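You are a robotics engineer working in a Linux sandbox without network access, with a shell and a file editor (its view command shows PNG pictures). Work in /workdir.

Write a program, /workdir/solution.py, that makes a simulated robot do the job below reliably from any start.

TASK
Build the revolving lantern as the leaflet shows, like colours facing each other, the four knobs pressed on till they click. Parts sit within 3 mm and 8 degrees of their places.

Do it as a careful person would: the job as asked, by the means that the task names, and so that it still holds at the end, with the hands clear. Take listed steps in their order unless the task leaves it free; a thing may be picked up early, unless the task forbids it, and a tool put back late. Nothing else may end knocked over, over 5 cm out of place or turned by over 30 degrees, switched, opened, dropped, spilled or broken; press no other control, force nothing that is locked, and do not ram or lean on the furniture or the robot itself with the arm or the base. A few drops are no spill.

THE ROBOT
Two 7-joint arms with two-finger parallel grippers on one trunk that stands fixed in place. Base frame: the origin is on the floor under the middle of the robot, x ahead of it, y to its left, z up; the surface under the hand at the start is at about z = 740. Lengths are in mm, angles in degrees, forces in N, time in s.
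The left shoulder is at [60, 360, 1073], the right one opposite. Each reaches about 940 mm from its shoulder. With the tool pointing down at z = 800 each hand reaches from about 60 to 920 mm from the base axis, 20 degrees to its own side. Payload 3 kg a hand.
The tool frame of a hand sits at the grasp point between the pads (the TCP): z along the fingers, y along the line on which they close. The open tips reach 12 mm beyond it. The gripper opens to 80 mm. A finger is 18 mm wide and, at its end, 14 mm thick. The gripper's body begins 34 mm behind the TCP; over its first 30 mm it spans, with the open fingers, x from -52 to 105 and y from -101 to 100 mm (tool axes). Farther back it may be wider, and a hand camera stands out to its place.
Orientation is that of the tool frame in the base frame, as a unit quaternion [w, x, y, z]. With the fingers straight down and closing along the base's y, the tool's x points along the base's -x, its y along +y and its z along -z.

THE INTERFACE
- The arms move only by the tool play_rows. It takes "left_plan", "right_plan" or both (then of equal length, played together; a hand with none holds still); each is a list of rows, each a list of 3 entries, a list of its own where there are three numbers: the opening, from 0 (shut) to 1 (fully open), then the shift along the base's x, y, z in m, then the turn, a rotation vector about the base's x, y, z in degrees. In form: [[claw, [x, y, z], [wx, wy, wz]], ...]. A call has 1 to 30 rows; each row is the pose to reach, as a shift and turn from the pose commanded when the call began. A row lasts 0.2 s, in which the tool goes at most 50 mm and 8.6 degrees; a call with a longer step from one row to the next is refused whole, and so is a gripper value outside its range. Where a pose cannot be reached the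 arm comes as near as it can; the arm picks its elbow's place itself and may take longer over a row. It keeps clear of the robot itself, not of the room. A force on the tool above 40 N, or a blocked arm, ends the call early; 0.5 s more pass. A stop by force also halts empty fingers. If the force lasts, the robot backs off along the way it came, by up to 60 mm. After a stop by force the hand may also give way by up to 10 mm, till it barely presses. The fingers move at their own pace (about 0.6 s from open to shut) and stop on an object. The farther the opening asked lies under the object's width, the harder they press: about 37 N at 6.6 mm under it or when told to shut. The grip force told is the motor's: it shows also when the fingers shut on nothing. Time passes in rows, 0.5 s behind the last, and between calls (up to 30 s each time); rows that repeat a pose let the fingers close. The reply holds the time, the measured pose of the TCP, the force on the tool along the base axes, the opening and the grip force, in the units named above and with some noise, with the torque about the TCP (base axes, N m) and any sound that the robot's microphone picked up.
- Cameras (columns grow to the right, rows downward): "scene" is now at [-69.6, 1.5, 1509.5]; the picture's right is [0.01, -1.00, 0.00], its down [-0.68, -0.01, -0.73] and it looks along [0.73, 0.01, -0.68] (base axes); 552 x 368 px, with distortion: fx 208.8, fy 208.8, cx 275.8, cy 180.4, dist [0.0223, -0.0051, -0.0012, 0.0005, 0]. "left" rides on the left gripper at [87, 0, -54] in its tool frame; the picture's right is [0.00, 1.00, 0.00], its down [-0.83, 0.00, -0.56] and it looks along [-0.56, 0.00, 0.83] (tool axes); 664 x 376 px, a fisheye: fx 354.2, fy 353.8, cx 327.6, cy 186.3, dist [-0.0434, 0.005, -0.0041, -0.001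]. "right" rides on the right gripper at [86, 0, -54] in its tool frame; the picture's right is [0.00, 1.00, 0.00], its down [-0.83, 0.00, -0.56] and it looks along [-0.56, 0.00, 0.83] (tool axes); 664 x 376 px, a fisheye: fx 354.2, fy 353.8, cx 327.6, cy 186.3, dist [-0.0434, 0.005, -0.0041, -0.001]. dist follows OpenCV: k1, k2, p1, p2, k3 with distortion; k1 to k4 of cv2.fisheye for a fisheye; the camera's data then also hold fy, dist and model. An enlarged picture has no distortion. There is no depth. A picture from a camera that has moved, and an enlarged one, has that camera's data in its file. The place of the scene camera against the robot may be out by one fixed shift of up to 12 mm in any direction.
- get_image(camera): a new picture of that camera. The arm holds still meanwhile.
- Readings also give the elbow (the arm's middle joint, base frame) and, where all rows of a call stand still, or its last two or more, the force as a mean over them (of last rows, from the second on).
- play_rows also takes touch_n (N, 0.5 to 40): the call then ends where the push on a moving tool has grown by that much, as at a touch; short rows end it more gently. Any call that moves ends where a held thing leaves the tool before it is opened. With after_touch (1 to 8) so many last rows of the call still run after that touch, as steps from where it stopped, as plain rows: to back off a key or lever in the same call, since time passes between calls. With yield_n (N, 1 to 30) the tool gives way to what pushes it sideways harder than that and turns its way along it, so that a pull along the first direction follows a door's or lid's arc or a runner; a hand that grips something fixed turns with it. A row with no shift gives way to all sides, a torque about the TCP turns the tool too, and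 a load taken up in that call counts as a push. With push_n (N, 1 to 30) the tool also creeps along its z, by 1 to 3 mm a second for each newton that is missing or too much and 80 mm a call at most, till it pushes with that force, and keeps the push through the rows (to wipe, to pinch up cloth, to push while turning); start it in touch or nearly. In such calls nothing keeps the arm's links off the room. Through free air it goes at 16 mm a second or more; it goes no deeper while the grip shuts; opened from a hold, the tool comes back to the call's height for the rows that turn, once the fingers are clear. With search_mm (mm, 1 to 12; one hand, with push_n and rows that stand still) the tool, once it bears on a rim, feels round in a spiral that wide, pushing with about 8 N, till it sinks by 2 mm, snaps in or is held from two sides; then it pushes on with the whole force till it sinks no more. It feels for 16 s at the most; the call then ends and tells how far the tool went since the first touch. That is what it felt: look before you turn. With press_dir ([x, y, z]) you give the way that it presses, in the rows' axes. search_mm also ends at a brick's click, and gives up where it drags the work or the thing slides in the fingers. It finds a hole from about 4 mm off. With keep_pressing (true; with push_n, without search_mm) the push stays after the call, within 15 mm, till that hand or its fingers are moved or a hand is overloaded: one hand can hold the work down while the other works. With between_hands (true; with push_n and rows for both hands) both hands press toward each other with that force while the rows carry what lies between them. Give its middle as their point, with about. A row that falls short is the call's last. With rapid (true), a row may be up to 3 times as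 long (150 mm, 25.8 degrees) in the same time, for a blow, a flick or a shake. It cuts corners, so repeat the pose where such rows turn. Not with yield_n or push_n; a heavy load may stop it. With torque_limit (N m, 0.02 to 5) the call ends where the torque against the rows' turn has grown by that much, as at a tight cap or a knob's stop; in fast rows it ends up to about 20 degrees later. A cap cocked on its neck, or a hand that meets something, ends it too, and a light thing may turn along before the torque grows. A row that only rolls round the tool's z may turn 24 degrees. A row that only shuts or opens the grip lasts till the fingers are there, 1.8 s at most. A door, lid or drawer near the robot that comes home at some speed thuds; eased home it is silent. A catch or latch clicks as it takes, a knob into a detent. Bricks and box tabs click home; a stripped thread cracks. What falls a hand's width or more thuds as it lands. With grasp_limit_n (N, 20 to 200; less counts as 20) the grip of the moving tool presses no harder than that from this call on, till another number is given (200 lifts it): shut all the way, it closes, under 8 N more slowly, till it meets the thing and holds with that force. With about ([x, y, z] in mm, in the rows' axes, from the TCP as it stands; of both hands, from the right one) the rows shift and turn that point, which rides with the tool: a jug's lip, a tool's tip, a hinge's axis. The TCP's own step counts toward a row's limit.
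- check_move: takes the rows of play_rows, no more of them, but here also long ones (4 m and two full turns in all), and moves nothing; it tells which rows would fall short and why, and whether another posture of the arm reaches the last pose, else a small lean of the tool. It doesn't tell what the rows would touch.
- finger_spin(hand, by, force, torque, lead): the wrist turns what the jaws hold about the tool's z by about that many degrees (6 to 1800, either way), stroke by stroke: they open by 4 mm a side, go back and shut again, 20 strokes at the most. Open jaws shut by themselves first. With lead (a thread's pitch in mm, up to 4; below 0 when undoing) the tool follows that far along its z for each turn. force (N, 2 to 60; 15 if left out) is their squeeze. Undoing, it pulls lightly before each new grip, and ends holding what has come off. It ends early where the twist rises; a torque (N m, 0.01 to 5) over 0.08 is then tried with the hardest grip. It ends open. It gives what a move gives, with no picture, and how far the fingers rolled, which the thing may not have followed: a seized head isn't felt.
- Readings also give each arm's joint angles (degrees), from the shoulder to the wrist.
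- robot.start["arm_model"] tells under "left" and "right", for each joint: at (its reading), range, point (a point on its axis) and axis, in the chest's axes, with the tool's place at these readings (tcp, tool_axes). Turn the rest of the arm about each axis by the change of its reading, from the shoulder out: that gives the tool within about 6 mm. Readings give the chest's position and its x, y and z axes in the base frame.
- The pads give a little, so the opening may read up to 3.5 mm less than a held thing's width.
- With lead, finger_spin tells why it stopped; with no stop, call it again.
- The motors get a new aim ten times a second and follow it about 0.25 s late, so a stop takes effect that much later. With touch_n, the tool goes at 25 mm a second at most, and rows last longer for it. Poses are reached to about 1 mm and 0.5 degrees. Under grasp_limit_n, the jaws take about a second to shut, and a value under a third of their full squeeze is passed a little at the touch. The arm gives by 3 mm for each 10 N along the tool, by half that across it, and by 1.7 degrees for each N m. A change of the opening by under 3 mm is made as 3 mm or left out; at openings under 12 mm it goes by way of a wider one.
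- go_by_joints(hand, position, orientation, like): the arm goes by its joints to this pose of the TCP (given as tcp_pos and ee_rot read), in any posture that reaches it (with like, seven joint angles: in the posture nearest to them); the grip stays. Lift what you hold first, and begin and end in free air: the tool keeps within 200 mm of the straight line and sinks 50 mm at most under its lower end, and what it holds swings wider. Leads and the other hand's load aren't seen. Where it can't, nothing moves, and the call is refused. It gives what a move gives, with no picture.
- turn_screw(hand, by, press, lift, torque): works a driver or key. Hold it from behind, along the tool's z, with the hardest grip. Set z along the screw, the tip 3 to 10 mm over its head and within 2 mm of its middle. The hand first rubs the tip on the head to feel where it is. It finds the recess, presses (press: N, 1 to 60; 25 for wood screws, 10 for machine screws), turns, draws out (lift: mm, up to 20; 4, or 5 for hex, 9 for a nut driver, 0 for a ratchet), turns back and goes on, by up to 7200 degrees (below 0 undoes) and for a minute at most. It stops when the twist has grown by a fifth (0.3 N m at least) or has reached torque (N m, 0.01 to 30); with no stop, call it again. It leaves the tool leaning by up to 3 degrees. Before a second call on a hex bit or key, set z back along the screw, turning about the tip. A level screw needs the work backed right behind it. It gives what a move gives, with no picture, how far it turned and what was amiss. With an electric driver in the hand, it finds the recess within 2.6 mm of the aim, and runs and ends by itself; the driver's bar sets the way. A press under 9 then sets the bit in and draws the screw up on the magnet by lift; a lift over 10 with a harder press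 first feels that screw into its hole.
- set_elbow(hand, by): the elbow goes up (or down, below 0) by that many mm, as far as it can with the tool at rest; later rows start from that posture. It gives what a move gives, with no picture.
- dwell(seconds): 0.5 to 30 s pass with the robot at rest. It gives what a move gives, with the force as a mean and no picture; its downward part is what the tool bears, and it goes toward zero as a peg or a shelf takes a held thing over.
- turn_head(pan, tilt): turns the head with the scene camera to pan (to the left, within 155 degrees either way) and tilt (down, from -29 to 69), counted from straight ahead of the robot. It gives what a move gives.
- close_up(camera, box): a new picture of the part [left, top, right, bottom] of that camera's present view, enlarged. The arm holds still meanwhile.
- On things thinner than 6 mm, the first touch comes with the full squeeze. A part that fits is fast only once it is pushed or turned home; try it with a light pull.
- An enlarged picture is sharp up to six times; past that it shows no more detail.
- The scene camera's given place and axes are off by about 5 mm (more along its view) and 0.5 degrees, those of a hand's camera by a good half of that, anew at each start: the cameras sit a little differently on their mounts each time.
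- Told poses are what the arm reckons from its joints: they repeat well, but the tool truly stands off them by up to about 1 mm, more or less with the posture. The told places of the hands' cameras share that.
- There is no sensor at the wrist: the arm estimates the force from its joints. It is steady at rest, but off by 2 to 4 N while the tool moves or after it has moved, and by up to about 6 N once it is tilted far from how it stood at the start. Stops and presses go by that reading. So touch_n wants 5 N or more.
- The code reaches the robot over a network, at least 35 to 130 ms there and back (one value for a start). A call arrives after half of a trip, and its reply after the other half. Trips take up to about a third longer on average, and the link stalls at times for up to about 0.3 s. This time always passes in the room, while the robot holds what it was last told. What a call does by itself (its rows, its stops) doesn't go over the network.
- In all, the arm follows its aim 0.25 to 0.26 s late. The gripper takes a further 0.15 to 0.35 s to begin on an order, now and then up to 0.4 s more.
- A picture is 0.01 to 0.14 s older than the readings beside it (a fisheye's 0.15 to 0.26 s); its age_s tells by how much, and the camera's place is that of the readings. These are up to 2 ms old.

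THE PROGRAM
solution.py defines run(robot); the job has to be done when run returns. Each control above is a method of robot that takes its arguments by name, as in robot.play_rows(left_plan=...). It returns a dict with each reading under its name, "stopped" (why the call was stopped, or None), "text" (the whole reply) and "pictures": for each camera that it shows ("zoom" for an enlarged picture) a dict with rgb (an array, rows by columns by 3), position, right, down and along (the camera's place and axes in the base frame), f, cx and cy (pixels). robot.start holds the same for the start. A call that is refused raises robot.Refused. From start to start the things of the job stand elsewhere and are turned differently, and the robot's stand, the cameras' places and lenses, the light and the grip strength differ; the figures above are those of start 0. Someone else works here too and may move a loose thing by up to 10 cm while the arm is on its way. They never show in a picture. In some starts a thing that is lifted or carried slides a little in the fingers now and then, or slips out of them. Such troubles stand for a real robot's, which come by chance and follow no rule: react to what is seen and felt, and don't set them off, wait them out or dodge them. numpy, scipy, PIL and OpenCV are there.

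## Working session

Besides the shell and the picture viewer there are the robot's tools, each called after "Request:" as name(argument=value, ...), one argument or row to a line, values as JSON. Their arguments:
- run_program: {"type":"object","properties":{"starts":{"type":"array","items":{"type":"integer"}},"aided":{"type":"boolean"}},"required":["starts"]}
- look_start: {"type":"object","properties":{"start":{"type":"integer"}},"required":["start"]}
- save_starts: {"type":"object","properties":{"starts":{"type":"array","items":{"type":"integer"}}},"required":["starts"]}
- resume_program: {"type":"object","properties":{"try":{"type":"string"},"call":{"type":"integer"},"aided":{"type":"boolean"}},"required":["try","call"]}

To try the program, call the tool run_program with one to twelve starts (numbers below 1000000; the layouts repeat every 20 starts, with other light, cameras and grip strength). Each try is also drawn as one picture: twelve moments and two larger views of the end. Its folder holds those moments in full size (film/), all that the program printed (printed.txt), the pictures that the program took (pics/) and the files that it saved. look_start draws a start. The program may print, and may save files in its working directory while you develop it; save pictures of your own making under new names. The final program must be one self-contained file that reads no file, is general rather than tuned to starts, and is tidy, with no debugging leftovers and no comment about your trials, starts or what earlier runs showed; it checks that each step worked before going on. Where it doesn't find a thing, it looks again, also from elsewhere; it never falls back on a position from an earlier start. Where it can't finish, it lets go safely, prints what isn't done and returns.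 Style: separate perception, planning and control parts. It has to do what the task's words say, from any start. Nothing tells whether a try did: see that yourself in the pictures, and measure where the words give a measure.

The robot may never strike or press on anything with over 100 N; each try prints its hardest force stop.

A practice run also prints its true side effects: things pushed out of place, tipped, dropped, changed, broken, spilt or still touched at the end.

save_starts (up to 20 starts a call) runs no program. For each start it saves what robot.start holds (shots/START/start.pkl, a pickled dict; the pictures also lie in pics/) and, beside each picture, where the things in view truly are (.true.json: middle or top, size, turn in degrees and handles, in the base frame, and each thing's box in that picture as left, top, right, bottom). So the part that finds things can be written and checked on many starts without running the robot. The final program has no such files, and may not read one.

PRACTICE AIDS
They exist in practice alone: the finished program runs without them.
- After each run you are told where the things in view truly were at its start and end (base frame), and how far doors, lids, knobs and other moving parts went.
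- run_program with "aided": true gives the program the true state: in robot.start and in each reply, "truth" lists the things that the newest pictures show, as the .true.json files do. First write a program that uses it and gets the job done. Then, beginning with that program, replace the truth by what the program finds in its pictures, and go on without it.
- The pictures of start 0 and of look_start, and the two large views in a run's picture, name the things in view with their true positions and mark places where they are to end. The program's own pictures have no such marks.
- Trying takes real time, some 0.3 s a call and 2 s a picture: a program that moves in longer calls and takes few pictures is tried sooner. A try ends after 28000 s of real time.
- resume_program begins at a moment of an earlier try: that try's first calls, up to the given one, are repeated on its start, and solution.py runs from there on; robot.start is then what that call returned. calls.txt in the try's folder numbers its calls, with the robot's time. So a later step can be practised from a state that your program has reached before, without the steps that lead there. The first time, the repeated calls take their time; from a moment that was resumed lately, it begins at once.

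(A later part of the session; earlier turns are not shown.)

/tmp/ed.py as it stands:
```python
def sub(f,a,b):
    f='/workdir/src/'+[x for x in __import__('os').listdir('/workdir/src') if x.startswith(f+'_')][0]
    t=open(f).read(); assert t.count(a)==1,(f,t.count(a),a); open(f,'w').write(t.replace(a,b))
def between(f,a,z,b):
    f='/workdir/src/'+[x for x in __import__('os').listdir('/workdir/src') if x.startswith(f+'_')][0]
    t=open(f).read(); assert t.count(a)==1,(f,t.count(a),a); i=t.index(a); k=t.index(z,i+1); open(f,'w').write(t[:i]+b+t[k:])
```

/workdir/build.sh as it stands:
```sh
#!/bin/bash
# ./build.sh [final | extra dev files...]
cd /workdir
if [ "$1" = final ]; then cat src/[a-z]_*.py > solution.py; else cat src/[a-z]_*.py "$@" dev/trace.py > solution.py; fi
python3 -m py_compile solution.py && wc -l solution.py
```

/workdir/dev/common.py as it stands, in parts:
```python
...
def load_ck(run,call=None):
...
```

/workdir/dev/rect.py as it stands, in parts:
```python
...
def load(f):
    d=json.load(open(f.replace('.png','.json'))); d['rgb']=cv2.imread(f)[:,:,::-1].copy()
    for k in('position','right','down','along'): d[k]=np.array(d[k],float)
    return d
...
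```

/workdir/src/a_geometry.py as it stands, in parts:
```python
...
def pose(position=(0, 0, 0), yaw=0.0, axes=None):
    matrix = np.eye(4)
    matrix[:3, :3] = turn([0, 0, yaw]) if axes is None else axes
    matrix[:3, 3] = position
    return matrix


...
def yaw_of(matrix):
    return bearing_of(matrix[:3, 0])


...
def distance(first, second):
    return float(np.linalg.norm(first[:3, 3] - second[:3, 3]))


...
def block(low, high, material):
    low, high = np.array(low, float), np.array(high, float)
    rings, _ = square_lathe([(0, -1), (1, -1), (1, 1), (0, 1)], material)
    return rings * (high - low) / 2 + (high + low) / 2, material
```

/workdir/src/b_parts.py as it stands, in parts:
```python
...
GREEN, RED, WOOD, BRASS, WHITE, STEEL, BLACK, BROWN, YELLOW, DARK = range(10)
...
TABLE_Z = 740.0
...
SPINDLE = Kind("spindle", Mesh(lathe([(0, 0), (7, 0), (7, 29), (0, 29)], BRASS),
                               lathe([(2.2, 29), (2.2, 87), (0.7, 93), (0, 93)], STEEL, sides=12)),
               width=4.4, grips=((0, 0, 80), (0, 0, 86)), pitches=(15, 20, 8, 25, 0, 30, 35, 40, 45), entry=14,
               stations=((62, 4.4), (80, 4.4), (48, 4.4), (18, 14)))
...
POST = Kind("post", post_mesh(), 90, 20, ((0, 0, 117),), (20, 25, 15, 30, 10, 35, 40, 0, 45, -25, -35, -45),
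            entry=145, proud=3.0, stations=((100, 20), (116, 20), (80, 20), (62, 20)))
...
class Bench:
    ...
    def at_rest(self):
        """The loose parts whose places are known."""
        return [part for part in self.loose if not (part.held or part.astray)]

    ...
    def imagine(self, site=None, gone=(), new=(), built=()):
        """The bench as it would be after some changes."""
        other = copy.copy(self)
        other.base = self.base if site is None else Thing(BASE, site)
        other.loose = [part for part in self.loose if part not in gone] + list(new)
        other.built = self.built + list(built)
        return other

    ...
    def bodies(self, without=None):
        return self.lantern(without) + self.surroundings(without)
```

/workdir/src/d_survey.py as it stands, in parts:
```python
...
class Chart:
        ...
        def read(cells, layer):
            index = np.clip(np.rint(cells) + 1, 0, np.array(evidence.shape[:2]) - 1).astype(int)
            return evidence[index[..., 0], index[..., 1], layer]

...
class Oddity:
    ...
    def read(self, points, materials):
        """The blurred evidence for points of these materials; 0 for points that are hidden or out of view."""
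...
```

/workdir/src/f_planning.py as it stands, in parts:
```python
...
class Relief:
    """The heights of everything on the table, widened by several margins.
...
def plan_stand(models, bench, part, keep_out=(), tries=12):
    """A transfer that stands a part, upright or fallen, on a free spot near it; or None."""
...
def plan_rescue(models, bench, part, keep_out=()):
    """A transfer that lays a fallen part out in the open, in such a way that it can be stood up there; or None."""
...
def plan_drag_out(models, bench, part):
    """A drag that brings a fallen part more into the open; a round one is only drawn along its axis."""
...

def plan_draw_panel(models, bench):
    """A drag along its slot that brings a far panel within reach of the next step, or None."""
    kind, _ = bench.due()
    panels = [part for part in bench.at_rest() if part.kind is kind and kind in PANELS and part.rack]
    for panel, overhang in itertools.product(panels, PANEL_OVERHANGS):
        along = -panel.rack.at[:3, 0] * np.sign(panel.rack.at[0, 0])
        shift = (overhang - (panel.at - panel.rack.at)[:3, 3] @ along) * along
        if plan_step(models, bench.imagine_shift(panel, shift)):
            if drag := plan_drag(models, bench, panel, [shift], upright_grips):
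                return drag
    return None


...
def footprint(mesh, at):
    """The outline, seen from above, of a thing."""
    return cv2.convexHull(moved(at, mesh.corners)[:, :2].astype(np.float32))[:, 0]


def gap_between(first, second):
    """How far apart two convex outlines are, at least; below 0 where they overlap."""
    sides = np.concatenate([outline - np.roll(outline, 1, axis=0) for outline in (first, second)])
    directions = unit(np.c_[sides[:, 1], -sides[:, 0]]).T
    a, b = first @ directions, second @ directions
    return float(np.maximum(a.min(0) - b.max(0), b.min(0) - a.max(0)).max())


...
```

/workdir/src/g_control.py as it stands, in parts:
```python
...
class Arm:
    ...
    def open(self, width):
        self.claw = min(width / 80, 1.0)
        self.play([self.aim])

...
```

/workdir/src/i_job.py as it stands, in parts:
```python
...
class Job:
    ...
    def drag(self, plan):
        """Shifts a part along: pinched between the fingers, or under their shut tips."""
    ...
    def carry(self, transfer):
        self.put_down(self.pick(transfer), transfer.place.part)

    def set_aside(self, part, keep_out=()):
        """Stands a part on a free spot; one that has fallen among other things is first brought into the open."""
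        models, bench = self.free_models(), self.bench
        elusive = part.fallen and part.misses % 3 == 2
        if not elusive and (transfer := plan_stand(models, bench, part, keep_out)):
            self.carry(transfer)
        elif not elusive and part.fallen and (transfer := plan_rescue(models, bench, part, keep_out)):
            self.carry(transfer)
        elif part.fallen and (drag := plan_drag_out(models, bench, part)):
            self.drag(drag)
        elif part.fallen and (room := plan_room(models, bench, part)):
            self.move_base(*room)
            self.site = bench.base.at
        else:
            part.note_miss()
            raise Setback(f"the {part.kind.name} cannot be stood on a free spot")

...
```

```bash
cd /workdir && cat src/b_parts.py
```

```text
# =============================================================================
# The kit: shapes of the parts, and where the leaflet puts them on the base
# =============================================================================

GREEN, RED, WOOD, BRASS, WHITE, STEEL, BLACK, BROWN, YELLOW, DARK = range(10)
MATERIAL_COLOURS = [(0.39, 0.50, 0.43), (0.46, 0.15, 0.14), (0.55, 0.45, 0.26), (0.38, 0.31, 0.10),
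                    (0.62, 0.62, 0.60), (0.45, 0.45, 0.45), (0.12, 0.12, 0.12), (0.36, 0.25, 0.15),
                    (0.68, 0.57, 0.18), (0.14, 0.11, 0.09)]

TABLE_Z = 740.0
CORNERS = ((1, 1), (1, -1), (-1, 1), (-1, -1))
BASE_HALF, BASE_FLOOR = 90.0, 22.0
ROD_OFFSET, ROD_TOP = 65.0, 167.0
RING_OFFSET, RING_TOP, BOSS_TOP, SOCKET_TOP = 36.0, 29.0, 36.0, 27.0
POST_LENGTH, PANEL_SIZE, TOP_PLATE, SPINDLE_LENGTH = 124.0, 116.0, 8.5, 93.0
POST_RACK_FLOOR, POST_PINS, SPINDLE_CUP = 12.0, (-54, 0, 54, 108), -108
PANEL_RACK_FLOOR, PANEL_SLOTS, PANEL_OVERHANGS = 10.0, (-72, -24, 24, 72), (30, 21, 12)


def ring(outer, inner, top, at, bore):
    """A brass ring on the base; its walls mirror the red floor."""
    return [lathe([(outer, BASE_FLOOR), (outer, top)], RED, at), lathe([(outer, top), (inner, top)], BRASS, at),
            lathe([(inner, top), (inner, BASE_FLOOR)], bore, at)]


def base_mesh():
    slab = [(0, 3), (87.5, 3), (89.3, 3.8), (90, 5.6), (90, 19.4), (89.3, 21.2), (87.5, 22), (0, 22)]
    pieces = [square_lathe(slab, RED)] + ring(11, 7.7, BOSS_TOP, (0, 0, 0), DARK)
    for side in (1, -1):
        pieces += ring(22, 20, RING_TOP, (0, side * RING_OFFSET, 0), RED)
    for i, j in CORNERS:
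        at = (i * ROD_OFFSET, j * ROD_OFFSET, 0)
        wall = [(13.6, BASE_FLOOR), (13.6, SOCKET_TOP), (11.6, SOCKET_TOP), (10.8, SOCKET_TOP - 1), (10.8, BASE_FLOOR)]
        rod = [(3, BASE_FLOOR), (3, ROD_TOP - 1.5), (1.7, ROD_TOP), (0, ROD_TOP)]
        pieces += [square_lathe(wall, RED, at), lathe(rod, STEEL, at, 12)]
    return Mesh(*pieces)


def post_mesh():
    ribs = [block((6.1 * i - 3.9, 6.1 * j - 3.9, 0), (6.1 * i + 3.9, 6.1 * j + 3.9, POST_LENGTH), WOOD)
            for i, j in CORNERS]
    bore = lathe([(0, -0.05), (3.45, -0.05), (3.45, POST_LENGTH + 0.05), (0, POST_LENGTH + 0.05)], DARK, sides=12)
    return Mesh(*ribs, block((-5.5, -5.5, 0), (5.5, 5.5, POST_LENGTH), WOOD), bore)


def panel_mesh(*colour):
    """A panel, with its coloured field where the colour is given."""
    half = PANEL_SIZE / 2
    return Mesh(block((-half, -1.5, 0), (half, 1.5, PANEL_SIZE), WOOD),
                *[block((-50, -1.55, half - 50), (50, 1.55, half + 50), material) for material in colour])


def top_mesh():
    frame = square_lathe([(52, 0), (77.8, 0), (77.8, TOP_PLATE), (52, TOP_PLATE), (52, 0)], RED)
    legs = [block((-6.8, y - 7.8, TOP_PLATE), (6.8, y + 7.8, 29), RED) for y in (63.6, -63.6)]
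    holes = [lathe([(4, TOP_PLATE + 0.05), (0, TOP_PLATE + 0.05)], DARK, (i * ROD_OFFSET, j * ROD_OFFSET, 0), 16)
             for i, j in CORNERS]
    return Mesh(frame, block((-6.8, -71.4, 28.6), (6.8, 71.4, 43.5), RED), *legs, *holes)


def wheel_mesh():
    """The drum, its vanes as a disc of no sure colour, and the hub."""
    return Mesh(lathe([(0, 0), (43.7, 0), (43.7, 38), (41.2, 38)], WHITE, sides=32),
                lathe([(41.2, 38), (41.2, 37), (0, 37)], STEEL, sides=32),
                lathe([(7.1, 37), (7.1, 59), (5, 62), (0, 62)], YELLOW, sides=16))


def post_rack_mesh():
    cup = lathe([(11.5, POST_RACK_FLOOR), (11.5, 22), (8.5, 22), (8.5, POST_RACK_FLOOR)], BROWN, (0, SPINDLE_CUP, 0))
    pins = [lathe([(3, POST_RACK_FLOOR), (3, 32), (0, 32)], STEEL, (0, y, 0), 8) for y in POST_PINS]
    return Mesh(block((-25, -138, 0), (25, 138, POST_RACK_FLOOR), BROWN), cup, *pins)


def panel_rack_mesh():
    walls = [block((-45, slot + y - 2.5, PANEL_RACK_FLOOR), (45, slot + y + 2.5, 33), BROWN)
             for slot in PANEL_SLOTS for y in (4.7, -4.7)]
    return Mesh(block((-45, -95, 0), (45, 95, PANEL_RACK_FLOOR), BROWN), *walls)


def finger_mesh(width):
    """The fingers in the tool frame, a little oversize, for telling what they hide."""
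    pieces = []
    for side in (1, -1):
        for inner, outer, low, high in ((0, 15.5, -7, 12.5), (7, 27, -36, -6)):
            y = sorted([side * (width / 2 + inner), side * (width / 2 + outer)])
            pieces.append(block((-10, y[0], low), (10, y[1], high), BLACK))
    return Mesh(*pieces)


HAND = Mesh(block((-23, -104, -126), (23, 104, -34), BLACK), block((-52, -17, -80), (-19, 17, -42), BLACK),
            block((76, -13, -78), (108, 13, -44), BLACK), block((19, -6, -96), (80, 6, -70), BLACK),
            lathe([(0, -260), (48, -260), (48, -104), (0, -104)], BLACK, sides=12))


@dataclass(eq=False)
class Kind:
    """A sort of part. Its frame stands upright with the origin in the middle of its underside."""
    name: str
    mesh: Mesh
    period: float = 0.0       # the turn about its axis after which it is the same; 0 for a round part
    width: float = 0.0        # across the jaws
    grips: tuple = ()         # places of the TCP in the part's frame, the best first
    pitches: tuple = ()       # leans of the tool, the best first
    entry: float = 0.0        # how far above its seat it first meets the lantern
    grip_yaw: float = 0.0
    squeeze: float = 200.0
    proud: float = 4.0        # how far above its seat it may stay when it is set in lightly
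    stations: tuple = ()      # (height, width) of the places where it is taken when it has fallen over
    rights: float = 0.0       # the lean from which it safely settles upright by itself

    @property
    def height(self):
        return self.mesh.corners[:, 2].max()

    @property
    def span(self):
        """How far it reaches out from its axis."""
        return np.linalg.norm(self.mesh.corners[:, :2], axis=1).max()

    @property
    def stands(self):
        """Whether it can be picked up and stood on the table."""
        return self.width > 4

    @property
    def opening(self):
        return max(self.width + 10, 16)

    def end_for_end(self, at):
        return at @ pose(self.mesh.centre) @ leaning(180) @ pose(-self.mesh.centre)

    def resting(self, at):
        """The pose moved up or down till the part touches the table."""
        return raised(at, TABLE_Z - moved(at, self.mesh.corners)[:, 2].min())


BASE = Kind("base", base_mesh(), 180, 22, ((0, 0, 37), (0, 0, 38.5)), (0, 8, 15), grip_yaw=90)
LIGHT = Kind("tea light", Mesh(lathe([(0, 0), (18.1, 0), (18.1, 19), (0, 19)], WHITE),
                               lathe([(3, 19), (4.2, 24.3), (1, 33.5), (0, 33.5)], BRASS, sides=12)),
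             width=36, grips=((0, 0, 22),), pitches=(4, 8, 0, 15), entry=7, squeeze=25,
             stations=((17, 36), (10, 36)), rights=30)
SPINDLE = Kind("spindle", Mesh(lathe([(0, 0), (7, 0), (7, 29), (0, 29)], BRASS),
                               lathe([(2.2, 29), (2.2, 87), (0.7, 93), (0, 93)], STEEL, sides=12)),
               width=4.4, grips=((0, 0, 80), (0, 0, 86)), pitches=(15, 20, 8, 25, 0, 30, 35, 40, 45), entry=14,
               stations=((62, 4.4), (80, 4.4), (48, 4.4), (18, 14)))
WHEEL = Kind("shadow wheel", wheel_mesh(), width=14, grips=((0, 0, 56),), pitches=(0, 8, 15, 22), entry=15,
             stations=((56, 14),), rights=20)
POST = Kind("post", post_mesh(), 90, 20, ((0, 0, 117),), (20, 25, 15, 30, 10, 35, 40, 0, 45, -25, -35, -45),
            entry=145, proud=3.0, stations=((100, 20), (116, 20), (80, 20), (62, 20)))
PANEL, RED_PANEL, YELLOW_PANEL = (
    Kind(name, panel_mesh(*colour), 180, 3, ((0, 0, 106), (-20, 0, 106), (-36, 0, 106)),
         (15, 20, 10, 25, 30, 0, 35, -15, -25, 42), entry=119, proud=8.0)
    for name, *colour in (("panel",), ("red panel", RED), ("yellow panel", YELLOW)))
PANELS = (RED_PANEL, YELLOW_PANEL)
TOP = Kind("top", top_mesh(), 180, 13.6, ((0, 0, 39),), (0, 10, 20, 30, -10, -20), entry=21, grip_yaw=90)
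KNOB = Kind("knob", Mesh(lathe([(3.4, 0), (8.5, 0), (8.5, 17.2), (4, 23), (0, 23)], BRASS),
                         lathe([(0, 0), (3.4, 0)], DARK)),
            width=17, grips=((0, 0, 18),), pitches=(0, 10, 20, -15, 27, -28), entry=12.5,
            stations=((16, 17), (9, 17)), rights=22)
POST_RACK = Kind("post rack", post_rack_mesh(), 360)
PANEL_RACK = Kind("panel rack", panel_rack_mesh(), 180)
LEAFLET = Kind("leaflet", Mesh(*[block((9.4 * k, -230, 17.6 * k), (9.4 * k + 10, 230, 17.6 * k + 17.6), WHITE)
                                 for k in range(15)]), 360)
LEAFLET_FOOT = Mesh(block((0, -214, 0), (1, 214, 40), WHITE), block((-30, -214, 0), (0, 214, 0.1), GREEN))
PATTERNED = [kind.mesh for kind in (LEAFLET, WHEEL, PANEL, *PANELS)]

RACK_CONTENTS = {
    POST_RACK: [(SPINDLE, pose((0, SPINDLE_CUP, POST_RACK_FLOOR)))]
    + [(POST, pose((0, y, POST_RACK_FLOOR))) for y in POST_PINS],
    PANEL_RACK: [(PANEL, pose((0, y, PANEL_RACK_FLOOR))) for y in PANEL_SLOTS]}

WHEEL_SEAT, KNOB_STROKE = 67.5, 2.0
SLIDE_ALLOWANCE = 20.0        # how far a part may have slid down in the fingers unnoticed
LIFTS = {SPINDLE: 25, POST: 70, RED_PANEL: 40, YELLOW_PANEL: 40}


def corner_seats(height):
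    return [pose((i * ROD_OFFSET, j * ROD_OFFSET, height)) for i, j in CORNERS]


# The leaflet's steps in their order; the base's y runs through its rings.
STEPS = (
    [(LIGHT, pose((0, side * RING_OFFSET, BASE_FLOOR))) for side in (-1, 1)]
    + [(SPINDLE, pose((0, 0, BASE_FLOOR))), (WHEEL, pose((0, 0, WHEEL_SEAT)))]
    + [(POST, seat) for seat in corner_seats(BASE_FLOOR)]
    + [(RED_PANEL, pose((side * ROD_OFFSET, 0, SOCKET_TOP), 90)) for side in (1, -1)]
    + [(YELLOW_PANEL, pose((0, side * ROD_OFFSET, SOCKET_TOP))) for side in (1, -1)]
    + [(TOP, pose((0, 0, BASE_FLOOR + POST_LENGTH)))]
    + [(KNOB, seat) for seat in corner_seats(BASE_FLOOR + POST_LENGTH + TOP_PLATE)])


def sits_at(kind, at, seat, slack=4.0):
    """Whether a part at `at` is in this seat, as far as its own symmetry lets one tell."""
    local = inverse(seat) @ at
    twist = wrapped(yaw_of(local), kind.period) if kind.period else 0
    return np.linalg.norm(local[:3, 3]) < slack and tilt_of(local) < 6 and abs(twist) < 10


@dataclass(eq=False)
class Thing:
    """A thing, with the pose where it was last known to be."""
    kind: Kind
    at: np.ndarray = field(default_factory=pose)
    lost: bool = False        # it has to be found again among the things that stand on the table
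    astray: bool = False      # it may lie anyhow and on anything
    held: bool = False
    rack: object = None       # the rack that it stands in
    misses: int = 0           # how often in a row something went wrong with it
    checked: bool = False     # of a built part: it was seen in its place
    clicked: bool = False

    @property
    def body(self):
        return self.kind.mesh, self.at

    @property
    def fallen(self):
        return tilt_of(self.at) > 8

    @property
    def top(self):
        return moved(self.at, self.kind.mesh.corners)[:, 2].max()

    def note_miss(self):
        """The part was not got hold of. It may only have been moved along the table, but not twice in a row."""
        self.misses += 1
        self.astray = self.misses > 1 or self.fallen


class Bench:
    """What is believed to stand where. The poses of the built parts are kept in the base's frame."""

    def __init__(self):
        self.base, self.built = Thing(BASE), []
        self.fixtures = [Thing(kind) for kind in (POST_RACK, PANEL_RACK, LEAFLET)]
        self.loose = [Thing(kind) for kind in (TOP, WHEEL, LIGHT, LIGHT, KNOB, KNOB, KNOB, KNOB)]
        self.loose += [Thing(kind, at, rack=rack)
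                       for rack in self.fixtures for kind, at in RACK_CONTENTS.get(rack.kind, [])]

    def pending(self):
        """The leaflet's steps that are still to do, in their order."""
        return [(kind, seat) for kind, seat in STEPS
                if not any(part.kind is kind and distance(part.at, seat) < 10 for part in self.built)]

    def due(self):
        """The kind of part that comes next, and its free seats."""
        pending = self.pending()
        return pending[0][0], [seat for kind, seat in pending if kind is pending[0][0]]

    def at_rest(self):
        """The loose parts whose places are known."""
        return [part for part in self.loose if not (part.held or part.astray)]

    def on_table(self):
        """The things that stand upright on the table by themselves, the large ones first."""
        things = self.fixtures + [part for part in self.at_rest()
                                  if not (part.rack or part.fallen) and part.at[2, 3] < TABLE_Z + 1]
        return [self.base] + sorted(things, key=lambda thing: (thing.kind is LEAFLET) - thing.kind.mesh.radius)

    def clutter_top(self):
        """How high the loose parts outside the racks reach."""
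        return max([part.top for part in self.at_rest() if not part.rack] + [TABLE_Z + KNOB.height])

    def missing(self):
        return [thing for thing in self.on_table() if thing.lost]

    def laden(self, thing):
        """The mesh of a thing together with the parts that stand on it."""
        riders = [part.body for part in self.built] if thing is self.base else [
            (part.kind.mesh, inverse(thing.at) @ part.at) for part in self.at_rest() if part.rack is thing]
        return joined([(thing.kind.mesh, pose())] + riders) if riders else thing.kind.mesh

    def relocate(self, thing, at):
        for part in self.loose:
            if part.rack is thing:
                part.at = at @ inverse(thing.at) @ part.at
        thing.at, thing.lost = at, False

    def build(self, part, seat, **state):
        self.loose.remove(part)
        self.built.append(Thing(part.kind, seat, **state))

    def niches(self, kind):
        """(pose, holder) for the free seats of the lantern and the places in the racks that suit such a part."""
        seats = [(self.base.at @ seat, self.base) for wanted, seat in self.pending() if wanted is kind]
        return seats + [(rack.at @ slot, rack) for rack in self.fixtures
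                        for wanted, slot in RACK_CONTENTS.get(rack.kind, []) if wanted.height == kind.height]

    def settle(self, part, at):
        """Files a stray part that was found at `at`: as built, as racked, or as standing or lying about."""
        kind = part.kind
        if kind in (POST, *PANELS) and at[2, 2] < 0:
            at = kind.end_for_end(at)
        part.at, part.rack, part.astray, part.lost = at, None, False, False
        for niche, holder in self.niches(kind):
            if holder is self.base and sits_at(kind, at, niche):
                self.build(part, inverse(holder.at) @ niche, checked=True)
                return
            if holder is not self.base and distance(at, niche) < 8 and not part.fallen:
                part.at, part.rack = raised(at, niche[2, 3] - at[2, 3]), holder
                return
        for tilt, rest in ((0, pose(at[:3, 3], yaw_of(at))), (90, lying(at))):
            if abs(tilt_of(at) - tilt) < 300 / (kind.height + 10) and distance(kind.resting(rest), rest) < 3:
                part.at = kind.resting(rest)

    def doubt_wheel(self, stray):
        """A part that has fallen over near the open lantern may have struck the wheel on its way."""
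        if stray.fallen and distance(stray.at, self.base.at) < 250 and self.due()[0] is POST:
            for part in self.built:
                part.checked &= part.kind is not WHEEL

    def imagine(self, site=None, gone=(), new=(), built=()):
        """The bench as it would be after some changes."""
        other = copy.copy(self)
        other.base = self.base if site is None else Thing(BASE, site)
        other.loose = [part for part in self.loose if part not in gone] + list(new)
        other.built = self.built + list(built)
        return other

    def imagine_shift(self, part, shift):
        return self.imagine(gone=[part], new=[Thing(part.kind, shifted(part.at, shift), rack=part.rack)])

    def lantern(self, without=None):
        parts = [part for part in self.built if part is not without]
        return [self.base.body] + [(part.kind.mesh, self.base.at @ part.at) for part in parts]

    def surroundings(self, without=None):
        return [thing.body for thing in self.fixtures + self.at_rest() if thing is not without]

    def bodies(self, without=None):
        return self.lantern(without) + self.surroundings(without)
```

```bash
cd /workdir && cat > /tmp/t1.py <<'E'
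exec(open('/workdir/dev/common.py').read())
job=load_ck('033_start21',162); b=job.bench; M=job.models
p=[x for x in b.loose if x.kind is SPINDLE][0]
print(p.at, b.fixtures[0].at[:3,3], yaw_of(b.fixtures[0].at))
posts=sorted([x for x in b.loose if x.kind is POST],key=lambda x:distance(x.at,p.at))
for n in range(3):
    c=b.imagine(gone=posts[:n]); r=Relief(c.bodies(without=p))
    for name,g in (('right',righting_grips),('resc',rescuing_grips),('tip',fingertip_grips)):
        t=time.time(); G=[x for x in g(M[0],r,p)]
        print(n,name,len(G),sorted([round(x.stance.ease,2) for x in G])[-5:], '%.1fs'%(time.time()-t))
E
OMP_NUM_THREADS=1 python3 /tmp/t1.py; python3 dev/vf.py 033_start21 68 -s420; python3 - <<'E'
import pickle
s=pickle.load(open('/workdir/shots/1/start.pkl','rb')); print(s['arm_model']['left']['range'])
E
```

```text
[[ -0.43   0.82  -0.39 874.46]
 [ -0.01   0.42   0.91 237.57]
 [  0.9    0.39  -0.18 769.4 ]
 [  0.     0.     0.     1.  ]] [862.51 347.59 740.  ] 6.268062282515781
0 right 10 [-9.0, -9.0, -9.0, np.float64(-0.32), np.float64(-0.32)] 0.1s
0 resc 24 [-9.0, -9.0, -9.0, np.float64(-0.34), np.float64(-0.32)] 0.3s
0 tip 72 [np.float64(-0.29), np.float64(-0.29), np.float64(-0.14), np.float64(0.49), np.float64(0.92)] 0.7s
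1 right 17 [np.float64(-0.34), np.float64(-0.32), np.float64(-0.32), np.float64(-0.32), np.float64(0.11)] 0.2s
1 resc 46 [np.float64(-0.31), np.float64(-0.31), np.float64(0.3), np.float64(0.33), np.float64(0.33)] 0.5s
1 tip 72 [np.float64(0.86), np.float64(0.92), np.float64(0.92), np.float64(0.92), np.float64(0.99)] 0.7s
2 right 17 [np.float64(0.09), np.float64(0.11), np.float64(0.11), np.float64(0.11), np.float64(0.3)] 0.1s
2 resc 56 [np.float64(0.3), np.float64(0.3), np.float64(0.32), np.float64(0.33), np.float64(0.33)] 0.6s
2 tip 72 [np.float64(0.92), np.float64(0.98), np.float64(0.99), np.float64(1.0), np.float64(1.0)] 0.7s
[[-164.0, 164.0], [-99.0, 99.0], [-164.0, 164.0], [6.0, 174.0], [-164.0, 164.0], [-33.0, 179.0], [-209.0, 119.0]]
```

View /tmp/m.png

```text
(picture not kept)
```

```bash
cd /workdir && cat /tmp/ed.py && python3 - <<'E'
exec(open('/tmp/ed.py').read())
sub('f','''def plan_draw_panel(models, bench):''','''def plan_recovery(models, bench, part, keep_out=()):
    """The next move toward having a part stand on a free spot: a Transfer, a Drag, or None."""
    if not part.fallen:
        return plan_stand(models, bench, part, keep_out)
    elusive = part.misses % 3 == 2
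    return (not elusive and (plan_stand(models, bench, part, keep_out) or plan_rescue(models, bench, part, keep_out))
            or plan_drag_out(models, bench, part))


def plan_clearing(models, bench, part, room=130.0):
    """A transfer that takes away a neighbour which keeps the hands from a fallen part, or None."""
    outline = footprint(*part.body)
    gaps = {other: gap_between(footprint(*other.body), outline) for other in bench.at_rest()
            if other.kind.stands and not other.fallen}
    neighbours = sorted([other for other in gaps if gaps[other] < room], key=gaps.get)[:4]
    keep_out = [footprint(block((-room, -room, 0), (room, room, 1), GREEN), pose((*outline.mean(0), TABLE_Z)))]
    for gone in [[other] for other in neighbours] + [neighbours] * (len(neighbours) > 1):
        if plan_recovery(models, bench.imagine(gone=gone), part):
            for other in gone:
                if transfer := plan_stand(models, bench, other, keep_out):
                    return transfer
    return None


def plan_draw_panel(models, bench):''')
between('i','''        elusive = part.fallen and part.misses % 3 == 2''','''        elif part.fallen and (room := plan_room''','''        plan = plan_recovery(models, bench, part, keep_out) or part.fallen and plan_clearing(models, bench, part)
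        if isinstance(plan, Transfer):
            self.carry(plan)
        elif isinstance(plan, Drag):
            self.drag(plan)
''')
E
grep -n "def set_aside" -A18 src/i_job.py; cat src/a_geometry.py | sed -n 95,170p
```

```text
def sub(f,a,b):
    f='/workdir/src/'+[x for x in __import__('os').listdir('/workdir/src') if x.startswith(f+'_')][0]
    t=open(f).read(); assert t.count(a)==1,(f,t.count(a),a); open(f,'w').write(t.replace(a,b))
def between(f,a,z,b):
    f='/workdir/src/'+[x for x in __import__('os').listdir('/workdir/src') if x.startswith(f+'_')][0]
    t=open(f).read(); assert t.count(a)==1,(f,t.count(a),a); i=t.index(a); k=t.index(z,i+1); open(f,'w').write(t[:i]+b+t[k:])
105:    def set_aside(self, part, keep_out=()):
106-        """Stands a part on a free spot; one that has fallen among other things is first brought into the open."""
107-        models, bench = self.free_models(), self.bench
108-        plan = plan_recovery(models, bench, part, keep_out) or part.fallen and plan_clearing(models, bench, part)
109-        if isinstance(plan, Transfer):
110-            self.carry(plan)
111-        elif isinstance(plan, Drag):
112-            self.drag(plan)
113-        elif part.fallen and (room := plan_room(models, bench, part)):
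114-            self.move_base(*room)
115-            self.site = bench.base.at
116-        else:
117-            part.note_miss()
118-            raise Setback(f"the {part.kind.name} cannot be stood on a free spot")
119-
120-    # ---- bringing the base within reach ------------------------------------------
121-
122-    def base_is_at(self, site):
123-        base = self.bench.base.at

def wrapped(angle, period=360.0):
    return (angle + period / 2) % period - period / 2


def unit(vectors):
    return vectors / np.maximum(np.linalg.norm(vectors, axis=-1, keepdims=True), 1e-9)


def distance(first, second):
    return float(np.linalg.norm(first[:3, 3] - second[:3, 3]))


def tool_axes(yaw, pitch=0.0):
    """Fingers down, closing level; with pitch they lean toward `yaw`, away from the camera's side."""
    return turn([0, 0, yaw]) @ turn([0, -pitch, 0]) @ np.diag([-1.0, 1.0, -1.0])


class Mesh:
    """Triangles with a material each, and the edges between them."""

    def __init__(self, *pieces):
        self.pieces = pieces
        corners, triangles, materials = [], [], []
        for rings, material in pieces:
            count, sides = rings.shape[:2]
            index = sum(map(len, corners)) + np.arange(count * sides).reshape(count, sides)
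            index = np.where(np.ptp(rings, axis=1).max(1, keepdims=True) < 1e-6, index[:, :1], index)
            after = np.roll(index, -1, axis=1)
            faces = np.concatenate([np.stack([index[:-1], after[:-1], after[1:]], -1),
                                    np.stack([index[:-1], after[1:], index[1:]], -1)]).reshape(-1, 3)
            corners.append(rings.reshape(-1, 3))
            triangles.append(faces)
            materials += [material] * len(faces)
        self.corners = np.concatenate(corners)
        triangles = np.concatenate(triangles)
        a, b, c = self.corners[triangles].transpose(1, 0, 2)
        normals = np.cross(b - a, c - a)
        real = np.linalg.norm(normals, axis=1) > 1e-6
        self.triangles, self.normals = triangles[real], unit(normals[real])
        self.materials = np.array(materials)[real]
        self.edges, self.edge_faces = self._edges()
        self.centre = (self.corners.min(0) + self.corners.max(0)) / 2
        self.radius = np.linalg.norm(self.corners - self.centre, axis=1).max()

    def _edges(self):
        faces_of = {}
        for face, triangle in enumerate(self.triangles):
            for i, j in itertools.combinations(sorted(triangle), 2):
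                faces_of.setdefault((i, j), []).append(face)
        bent = [(edge, (faces[0], faces[-1])) for edge, faces in faces_of.items()
                if len(faces) == 1 or self.normals[faces[0]] @ self.normals[faces[1]] < 0.9999]
        return np.array([edge for edge, _ in bent]), np.array([faces for _, faces in bent])


def joined(bodies):
    """One mesh made of several (mesh, pose)."""
    return Mesh(*[(moved(at, rings), material) for mesh, at in bodies for rings, material in mesh.pieces])


def lathe(profile, material, at=(0, 0, 0), sides=24):
    """A turned piece; the (radius, height) profile runs upward along the outer side."""
    angles = np.arange(sides) * 2 * np.pi / sides
    rings = [np.c_[r * np.cos(angles), r * np.sin(angles), np.full(sides, z)] for r, z in profile]
    return np.array(rings) + at, material


def square_lathe(profile, material, at=(0, 0, 0)):
    rings = [[(h, -h, z), (h, h, z), (-h, h, z), (-h, -h, z)] for h, z in profile]
    return np.array(rings, float) + at, material


def block(low, high, material):
    low, high = np.array(low, float), np.array(high, float)
    rings, _ = square_lathe([(0, -1), (1, -1), (1, 1), (0, 1)], material)
    return rings * (high - low) / 2 + (high + low) / 2, material
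```

```bash
cd /workdir && python3 - <<'E'
exec(open('/tmp/ed.py').read())
sub('f','''    keep_out = [footprint(block((-room, -room, 0), (room, room, 1), GREEN), pose((*outline.mean(0), TABLE_Z)))]
''','''    keep_out = [outline.mean(0) + room * np.array([(1, 0), (0, 1), (-1, 0), (0, -1)])]
''')
E
cat resume.sh; ./resume.sh 033_start21 162
```

```text
#!/bin/bash
# resume.sh RUNPREFIX CALL [python statement(s) using job] : dev build that continues from a checkpoint
cd /workdir
python3 - "$@" <<'P'
import sys,glob,zlib,base64
d=glob.glob('/workdir/runs/'+sys.argv[1]+'*')[0]; c=int(sys.argv[2])
blob=base64.b64encode(zlib.compress(open(f'{d}/ck{c}.pkl','rb').read(),9)).decode()
body=sys.argv[3] if len(sys.argv)>3 else 'job.carry_out()'
open('/tmp/_resume.py','w').write(f'\ndef run(robot):\n    job = _restore(robot, "{blob}", {c})\n'+''.join('    '+l+'\n' for l in body.split('\n')))
P
./build.sh /tmp/_resume.py
2791 solution.py
```

Request:
resume_program(
  try="033_start21",
  call=162,
)

```text
start 21: the simulator could not run this start; take another
```

```bash
cd /workdir && ls -t runs | head -4 && ls runs/034* 2>/dev/null | head; tail -5 runs/034*/log.txt runs/034*/printed.txt 2>/dev/null | cut -c1-200; df -h /workdir /tmp | cat; du -sh runs; free -g | head -2; wc -l solution.py
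```

```text
034_start21
033_start28
033_start23
033_start27
ck162.pkl
ck166.pkl
ck181.pkl
ck193.pkl
ck206.pkl
ck222.pkl
ck226.pkl
ck230.pkl
ck245.pkl
ck262.pkl
Filesystem      Size  Used Avail Use% Mounted on
/dev/vda        252G   10G   72G  13% /
/dev/vda        252G   10G   72G  13% /
8.5G	runs
               total        used        free      shared  buff/cache   available
Mem:               3           0           3           0           0           3
2791 solution.py
```

```bash
cd /workdir && ls -la --time-style=full-iso runs/034_start21 | tail -22; sed 's/ *||.*//' runs/034_start21/log.txt | grep -v "^ *#\|^ *F[0-9]" | cut -c1-130 | head -70; tail -3 runs/034_start21/log.txt | cut -c1-200
```

```text
total 24908
drwxr-xr-x  4 agent agent    4096 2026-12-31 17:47:40.634679934 +0000 .
drwxr-xr-x 90 agent agent    4096 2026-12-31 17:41:52.009553132 +0000 ..
drwxr-xr-x  2 agent agent    4096 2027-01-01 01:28:32.350891724 +0000 .link
-rw-r--r--  1 agent agent 2118863 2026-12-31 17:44:15.401559987 +0000 ck162.pkl
-rw-r--r--  1 agent agent 2118845 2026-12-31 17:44:20.259822923 +0000 ck166.pkl
-rw-r--r--  1 agent agent 2118845 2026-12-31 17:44:40.693720532 +0000 ck181.pkl
-rw-r--r--  1 agent agent 2118833 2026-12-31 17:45:03.985562310 +0000 ck193.pkl
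-rw-r--r--  1 agent agent 2118689 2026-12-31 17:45:22.493563195 +0000 ck206.pkl
-rw-r--r--  1 agent agent 2118833 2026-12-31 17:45:44.528877303 +0000 ck222.pkl
-rw-r--r--  1 agent agent 2118834 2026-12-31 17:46:10.531228910 +0000 ck226.pkl
-rw-r--r--  1 agent agent 2118834 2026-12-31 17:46:15.992698098 +0000 ck230.pkl
-rw-r--r--  1 agent agent 2118865 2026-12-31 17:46:59.173630993 +0000 ck245.pkl
-rw-r--r--  1 agent agent 2118844 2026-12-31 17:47:21.501568884 +0000 ck262.pkl
-rw-r--r--  1 agent agent 2118692 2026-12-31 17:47:40.637617929 +0000 ck278.pkl
-rw-r--r--  1 agent agent  190594 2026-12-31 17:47:33.873569476 +0000 fits.pkl
-rw-r--r--  1 agent agent   14598 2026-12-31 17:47:42.417569884 +0000 log.txt
-rw-r--r--  1 agent agent       3 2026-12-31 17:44:15.400729702 +0000 offset
drwxr-xr-x  2 agent agent    4096 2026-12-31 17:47:33.654625213 +0000 pics
-rw-r--r--  1 agent agent      99 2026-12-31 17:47:40.634679934 +0000 printed.txt
-rw-r--r--  1 agent agent 1932291 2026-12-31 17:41:52.014227940 +0000 solution.py
== CK 162 built 2 t0
look_round
== CK 166 built 2 t0
hunt spindle[874.5 237.6 769.4|-179.3 t79.8]
 views_round left 420 200 spindle[874.5 237.6 769.4|-179.3 t79.8]
 views_round left 257 77 spindle[875.9 237.0 767.9|-142.4 t80.8]
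== CK 181 built 2 t0
add_part
 set_aside spindle[874.8 237.1 769.0|-142.4 t80.2]
  carry left post[868.1 294.4 752.0|6.3 t0.0] pitch 20 g(0 0 117) o30 ease 0.57/1.00
   pick left post[868.1 294.4 752.0|6.3 t0.0] pitch 20 g(0 0 117) o30 ease 0.57/1.00
   put_down left [740.0 360.0 740.0|0.0 t0.0]
== CK 193 built 2 t378
add_part
 set_aside spindle[874.8 237.1 769.0|-142.4 t80.2]
  drag left spindle[874.8 237.1 769.0|-142.4 t80.2] [871.8 255.1 792.3|23.3 t20.0] o0 shift (-23.7 55.1 0.0)
== CK 206 built 2 t406
hunt spindle[850.5 291.8 769.0|-142.5 t80.2]
 views_round left 420 200 spindle[850.5 291.8 769.0|-142.5 t80.2]
 views_round left 257 77 spindle[856.1 288.1 759.6|-176.6 t88.8]
== CK 222 built 2 t0
add_part
 set_aside spindle[856.3 288.4 758.9|-158.3 t89.8]
  carry left post[862.1 348.1 752.0|6.3 t0.0] pitch 20 g(0 0 117) o30 ease 0.57/1.00
   pick left post[862.1 348.1 752.0|6.3 t0.0] pitch 20 g(0 0 117) o30 ease 0.57/1.00
    SETBACK the post is not where it stood
== CK 226 built 2 t0
look_round
== CK 230 built 2 t0
add_part
 set_aside spindle[856.3 288.4 758.9|-158.3 t89.8]
  carry left spindle[856.3 288.4 758.9|-158.3 t89.8] pitch 0 g(-7 -0 18) o26 ease 0.19/0.99
   pick left spindle[856.3 288.4 758.9|-158.3 t89.8] pitch 0 g(-7 -0 18) o26 ease 0.19/0.99
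   put_down left [740.3 436.8 747.0|150.0 t90.0]
== CK 245 built 2 t523
hunt spindle[740.3 436.8 747.0|150.0 t90.0]
 views_round left 420 200 spindle[740.3 436.8 747.0|150.0 t90.0]
 views_round left 257 77 spindle[739.9 436.7 746.9|154.6 t90.0]
== CK 262 built 2 t0
add_part
 set_aside spindle[740.1 436.5 747.0|150.0 t90.0]
  carry left spindle[740.1 436.5 747.0|150.0 t90.0] pitch -45 g(-10 -0 62) o18 ease 0.82/0.99
   pick left spindle[740.1 436.5 747.0|150.0 t90.0] pitch -45 g(-10 -0 62) o18 ease 0.82/0.99
   put_down left [740.0 440.0 740.0|-30.0 t0.0]
== CK 278 built 2 t590
look_round
look_round
 #279 L n6 c0.00 (0.0 0.0 60.4) > (692.7 461.5 924.8) w3.4 F(-2 -0 -3) || q(-1 37 -13 85 -164 -33 -13) t592
 #280 L n16 c0.00 (-151.7 45.3 108.7) > (691.6 461.2 932.7) w3.4 F(-2 0 -2) || q(-1 36 -14 86 -164 -33 -13) t592
```

```bash
cd /workdir
cat runs/034_start21/printed.txt; sed -n '/== CK 262/,$p' runs/034_start21/log.txt | sed 's/|| sd.*//' | cut -c1-170; sed -n '/== CK 222/,/== CK 226/p' runs/034_start21/log.txt | sed 's/|| sd.*//' | cut -c1-170;  grep -n "q(" runs/034_start21/log.txt | sed -n '/#24[0-9]\|#25[0-9]\|#26[01]/p' | sed 's/.*\(#[0-9]*\).*> \(([^)]*)\).*||/\1 \2/' | cut -c1-100
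```

```text
Setback: the post is not where it stood
Setback: row 1 steps farther than a row can; nothing moved
== CK 262 built 2 t0
add_part
 set_aside spindle[740.1 436.5 747.0|150.0 t90.0]
  carry left spindle[740.1 436.5 747.0|150.0 t90.0] pitch -45 g(-10 -0 62) o18 ease 0.82/0.99
   pick left spindle[740.1 436.5 747.0|150.0 t90.0] pitch -45 g(-10 -0 62) o18 ease 0.82/0.99
    #263 R n13 c1.00 (108.0 341.0 3.0) > (537.9 -178.6 1083.3) w79.7 F(-1 -2 -0) || q(33 -17 -14 143 29 30 -59) t561
    #264 L n3 c1.00 (0.0 0.0 18.3) > (678.2 408.1 928.5) w79.7 F(-1 0 -2) || q(6 21 -10 113 -1 44 66) t562
    #265 L n15 c0.23 (-3.8 25.0 1.4) > (674.4 432.4 929.6) w17.7 F(-1 -2 -4) || q(-10 27 5 101 -11 64 -29) t566
    #266 L n14 c0.23 (-3.6 24.2 1.2) > (670.9 456.4 931.6) w17.7 F(-0 -2 -3) || q(-13 17 6 122 -52 30 -89) t569
    #267 L n15 c0.23 (-3.2 21.7 -0.1) > (667.6 478.4 931.7) w17.7 F(-3 1 -3) || q(-45 38 20 101 -124 -32 -107) t573
    #268 L set_elbow hand=left by=300 > (667.6 478.4 931.8) w17.7 F(-3 1 -3) || q(-45 38 20 101 -124 -32 -107) t574
    F19 spindle [107] sup 0.97 d (-0.8 -0.9 -0.5 0.0 0.0 0.2) [739.3 435.6 746.5|150.7 t90.0] 
    F20 spindle [107] sup 0.97 d (-0.7 -0.8 -0.5 0.0 0.0 -0.4) [739.4 435.7 746.5|156.9 t90.0] 
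    #270 L n4 c0.23 (17.9 -11.9 0.0) > (685.4 466.4 931.3) w17.7 F(-3 0 -3) || q(-41 39 18 97 -124 -32 -104) t575
    #271 L n8 c0.23 (0.0 0.0 -145.7) touch=7.0 > (686.3 466.6 785.5) w17.7 F(-1 1 -1) || q(-51 60 29 96 -120 -19 -125) t582
    F21 spindle [110] sup 0.96 d (0.3 -0.2 -1.5 0.0 0.0 0.1) [739.6 435.4 745.5|153.7 t90.0] 
    F22 spindle [110] sup 0.96 d (0.3 -0.2 -1.5 0.0 0.0 0.1) [739.6 435.4 745.5|153.6 t90.0] 
    #273 L n3 c0.23 (0 -0.4 0.0) > (686.3 466.5 785.5) w17.7 F(-0 1 -1) || q(-51 60 29 96 -120 -19 -125) t583
    #274 L n2 c0.23 (0.0 0.0 -28.5) touch=7.0 > (686.1 466.4 756.5) w17.7 F(-3 1 -2) || q(-53 65 31 94 -121 -17 -128) t585
    #275 L n2 c0.00 (0.0 0.0 0.0) grasp=200.0 > (686.1 466.4 756.6) w3.4 F(-3 1 -2) || q(-53 65 31 94 -121 -17 -128) t586
    #276 L n4 c0.00 (0.0 0.0 30.0) > (685.9 466.3 786.7) w3.4 F(-2 -0 -5) || q(-51 60 29 96 -120 -19 -125) t588
   put_down left [740.0 440.0 740.0|-30.0 t0.0]
    #277 L n18 c0.00 (22.9 -10.8 141.6) > (694.4 461.5 912.0) w3.4 F(-3 -2 -3) || q(-1 39 -13 84 -164 -33 -12) t590
== CK 278 built 2 t590
look_round
 #279 L n6 c0.00 (0.0 0.0 60.4) > (692.7 461.5 924.8) w3.4 F(-2 -0 -3) || q(-1 37 -13 85 -164 -33 -13) t592
 #280 L n16 c0.00 (-151.7 45.3 108.7) > (691.6 461.2 932.7) w3.4 F(-2 0 -2) || q(-1 36 -14 86 -164 -33 -13) t592
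== CK 222 built 2 t0
add_part
 set_aside spindle[856.3 288.4 758.9|-158.3 t89.8]
  carry left post[862.1 348.1 752.0|6.3 t0.0] pitch 20 g(0 0 117) o30 ease 0.57/1.00
   pick left post[862.1 348.1 752.0|6.3 t0.0] pitch 20 g(0 0 117) o30 ease 0.57/1.00
    #223 R n13 c1.00 (108.1 341.0 2.8) > (537.9 -178.4 1082.7) w79.7 F(-0 -1 2) || q(33 -17 -14 143 29 30 -59) t458
    #224 L n3 c1.00 (0.0 0.0 6.4) > (805.2 283.1 928.6) w80.0 F(-4 -0 -3) || q(10 44 -4 75 -2 59 66) t459
    #225 L n11 c0.38 (44.5 63.6 7.4) > (850.0 346.7 936.3) w30.1 F(-2 -0 -2) || q(-2 42 5 82 -10 36 14) t462
    F11 post [64] sup 0.00 d (0.0 0.0 0.0 0 0.0 0.0) [862.1 348.1 752.0|6.3 t0.0] 
    F12 post [64] sup 0.26 d (-1.8 16.3 0.0 -0.1 0.3 -1.3) [860.3 364.4 752.0|5.1 t0.3] 
    SETBACK the post is not where it stood
== CK 226 built 2 t0
#240 (849.5 303.8 796.1) q(-1 70 11 48 -11 63 -57) t508
#241 (724.9 446.2 888.8) q(-12 33 6 99 -4 48 -35) t511
#242 (725.0 445.9 888.4) q(-12 34 5 99 -4 48 -34) t512
#243 (725.3 445.7 754.3) q(-12 48 5 96 -7 36 -33) t520
#244 (725.3 445.7 754.3) q(-12 48 5 96 -7 36 -33) t521
#245 (725.0 445.7 779.4) q(-12 45 6 97 -7 38 -33) t523
#246 (429.6 -520.8 1079.8) q(-9 -26 -13 144 -6 62 -18) t526
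#247 (725.3 445.7 928.5) q(-14 30 7 98 -5 52 -34) t528
#248 (651.7 557.7 1037.5) q(-28 14 9 106 3 59 -74) t530
#250 (701.7 433.4 1070.3) q(-11 28 6 77 -2 90 1) t534
#252 (679.4 299.8 1037.3) q(4 14 2 106 -6 59 76) t537
#254 (667.7 467.8 944.5) q(-19 19 8 114 0 43 -42) t544
#255 (664.5 503.9 910.9) q(-24 23 11 113 1 42 -66) t546
#257 (664.4 503.5 928.5) q(-25 22 11 113 1 44 -66) t548
#258 (702.4 461.2 920.2) q(-9 36 0 87 -0 72 0) t551
#260 (702.2 461.3 930.3) q(-9 35 0 87 -0 73 0) t552
#261 (678.6 407.9 910.3) q(6 23 -10 113 -0 42 66) t555
```

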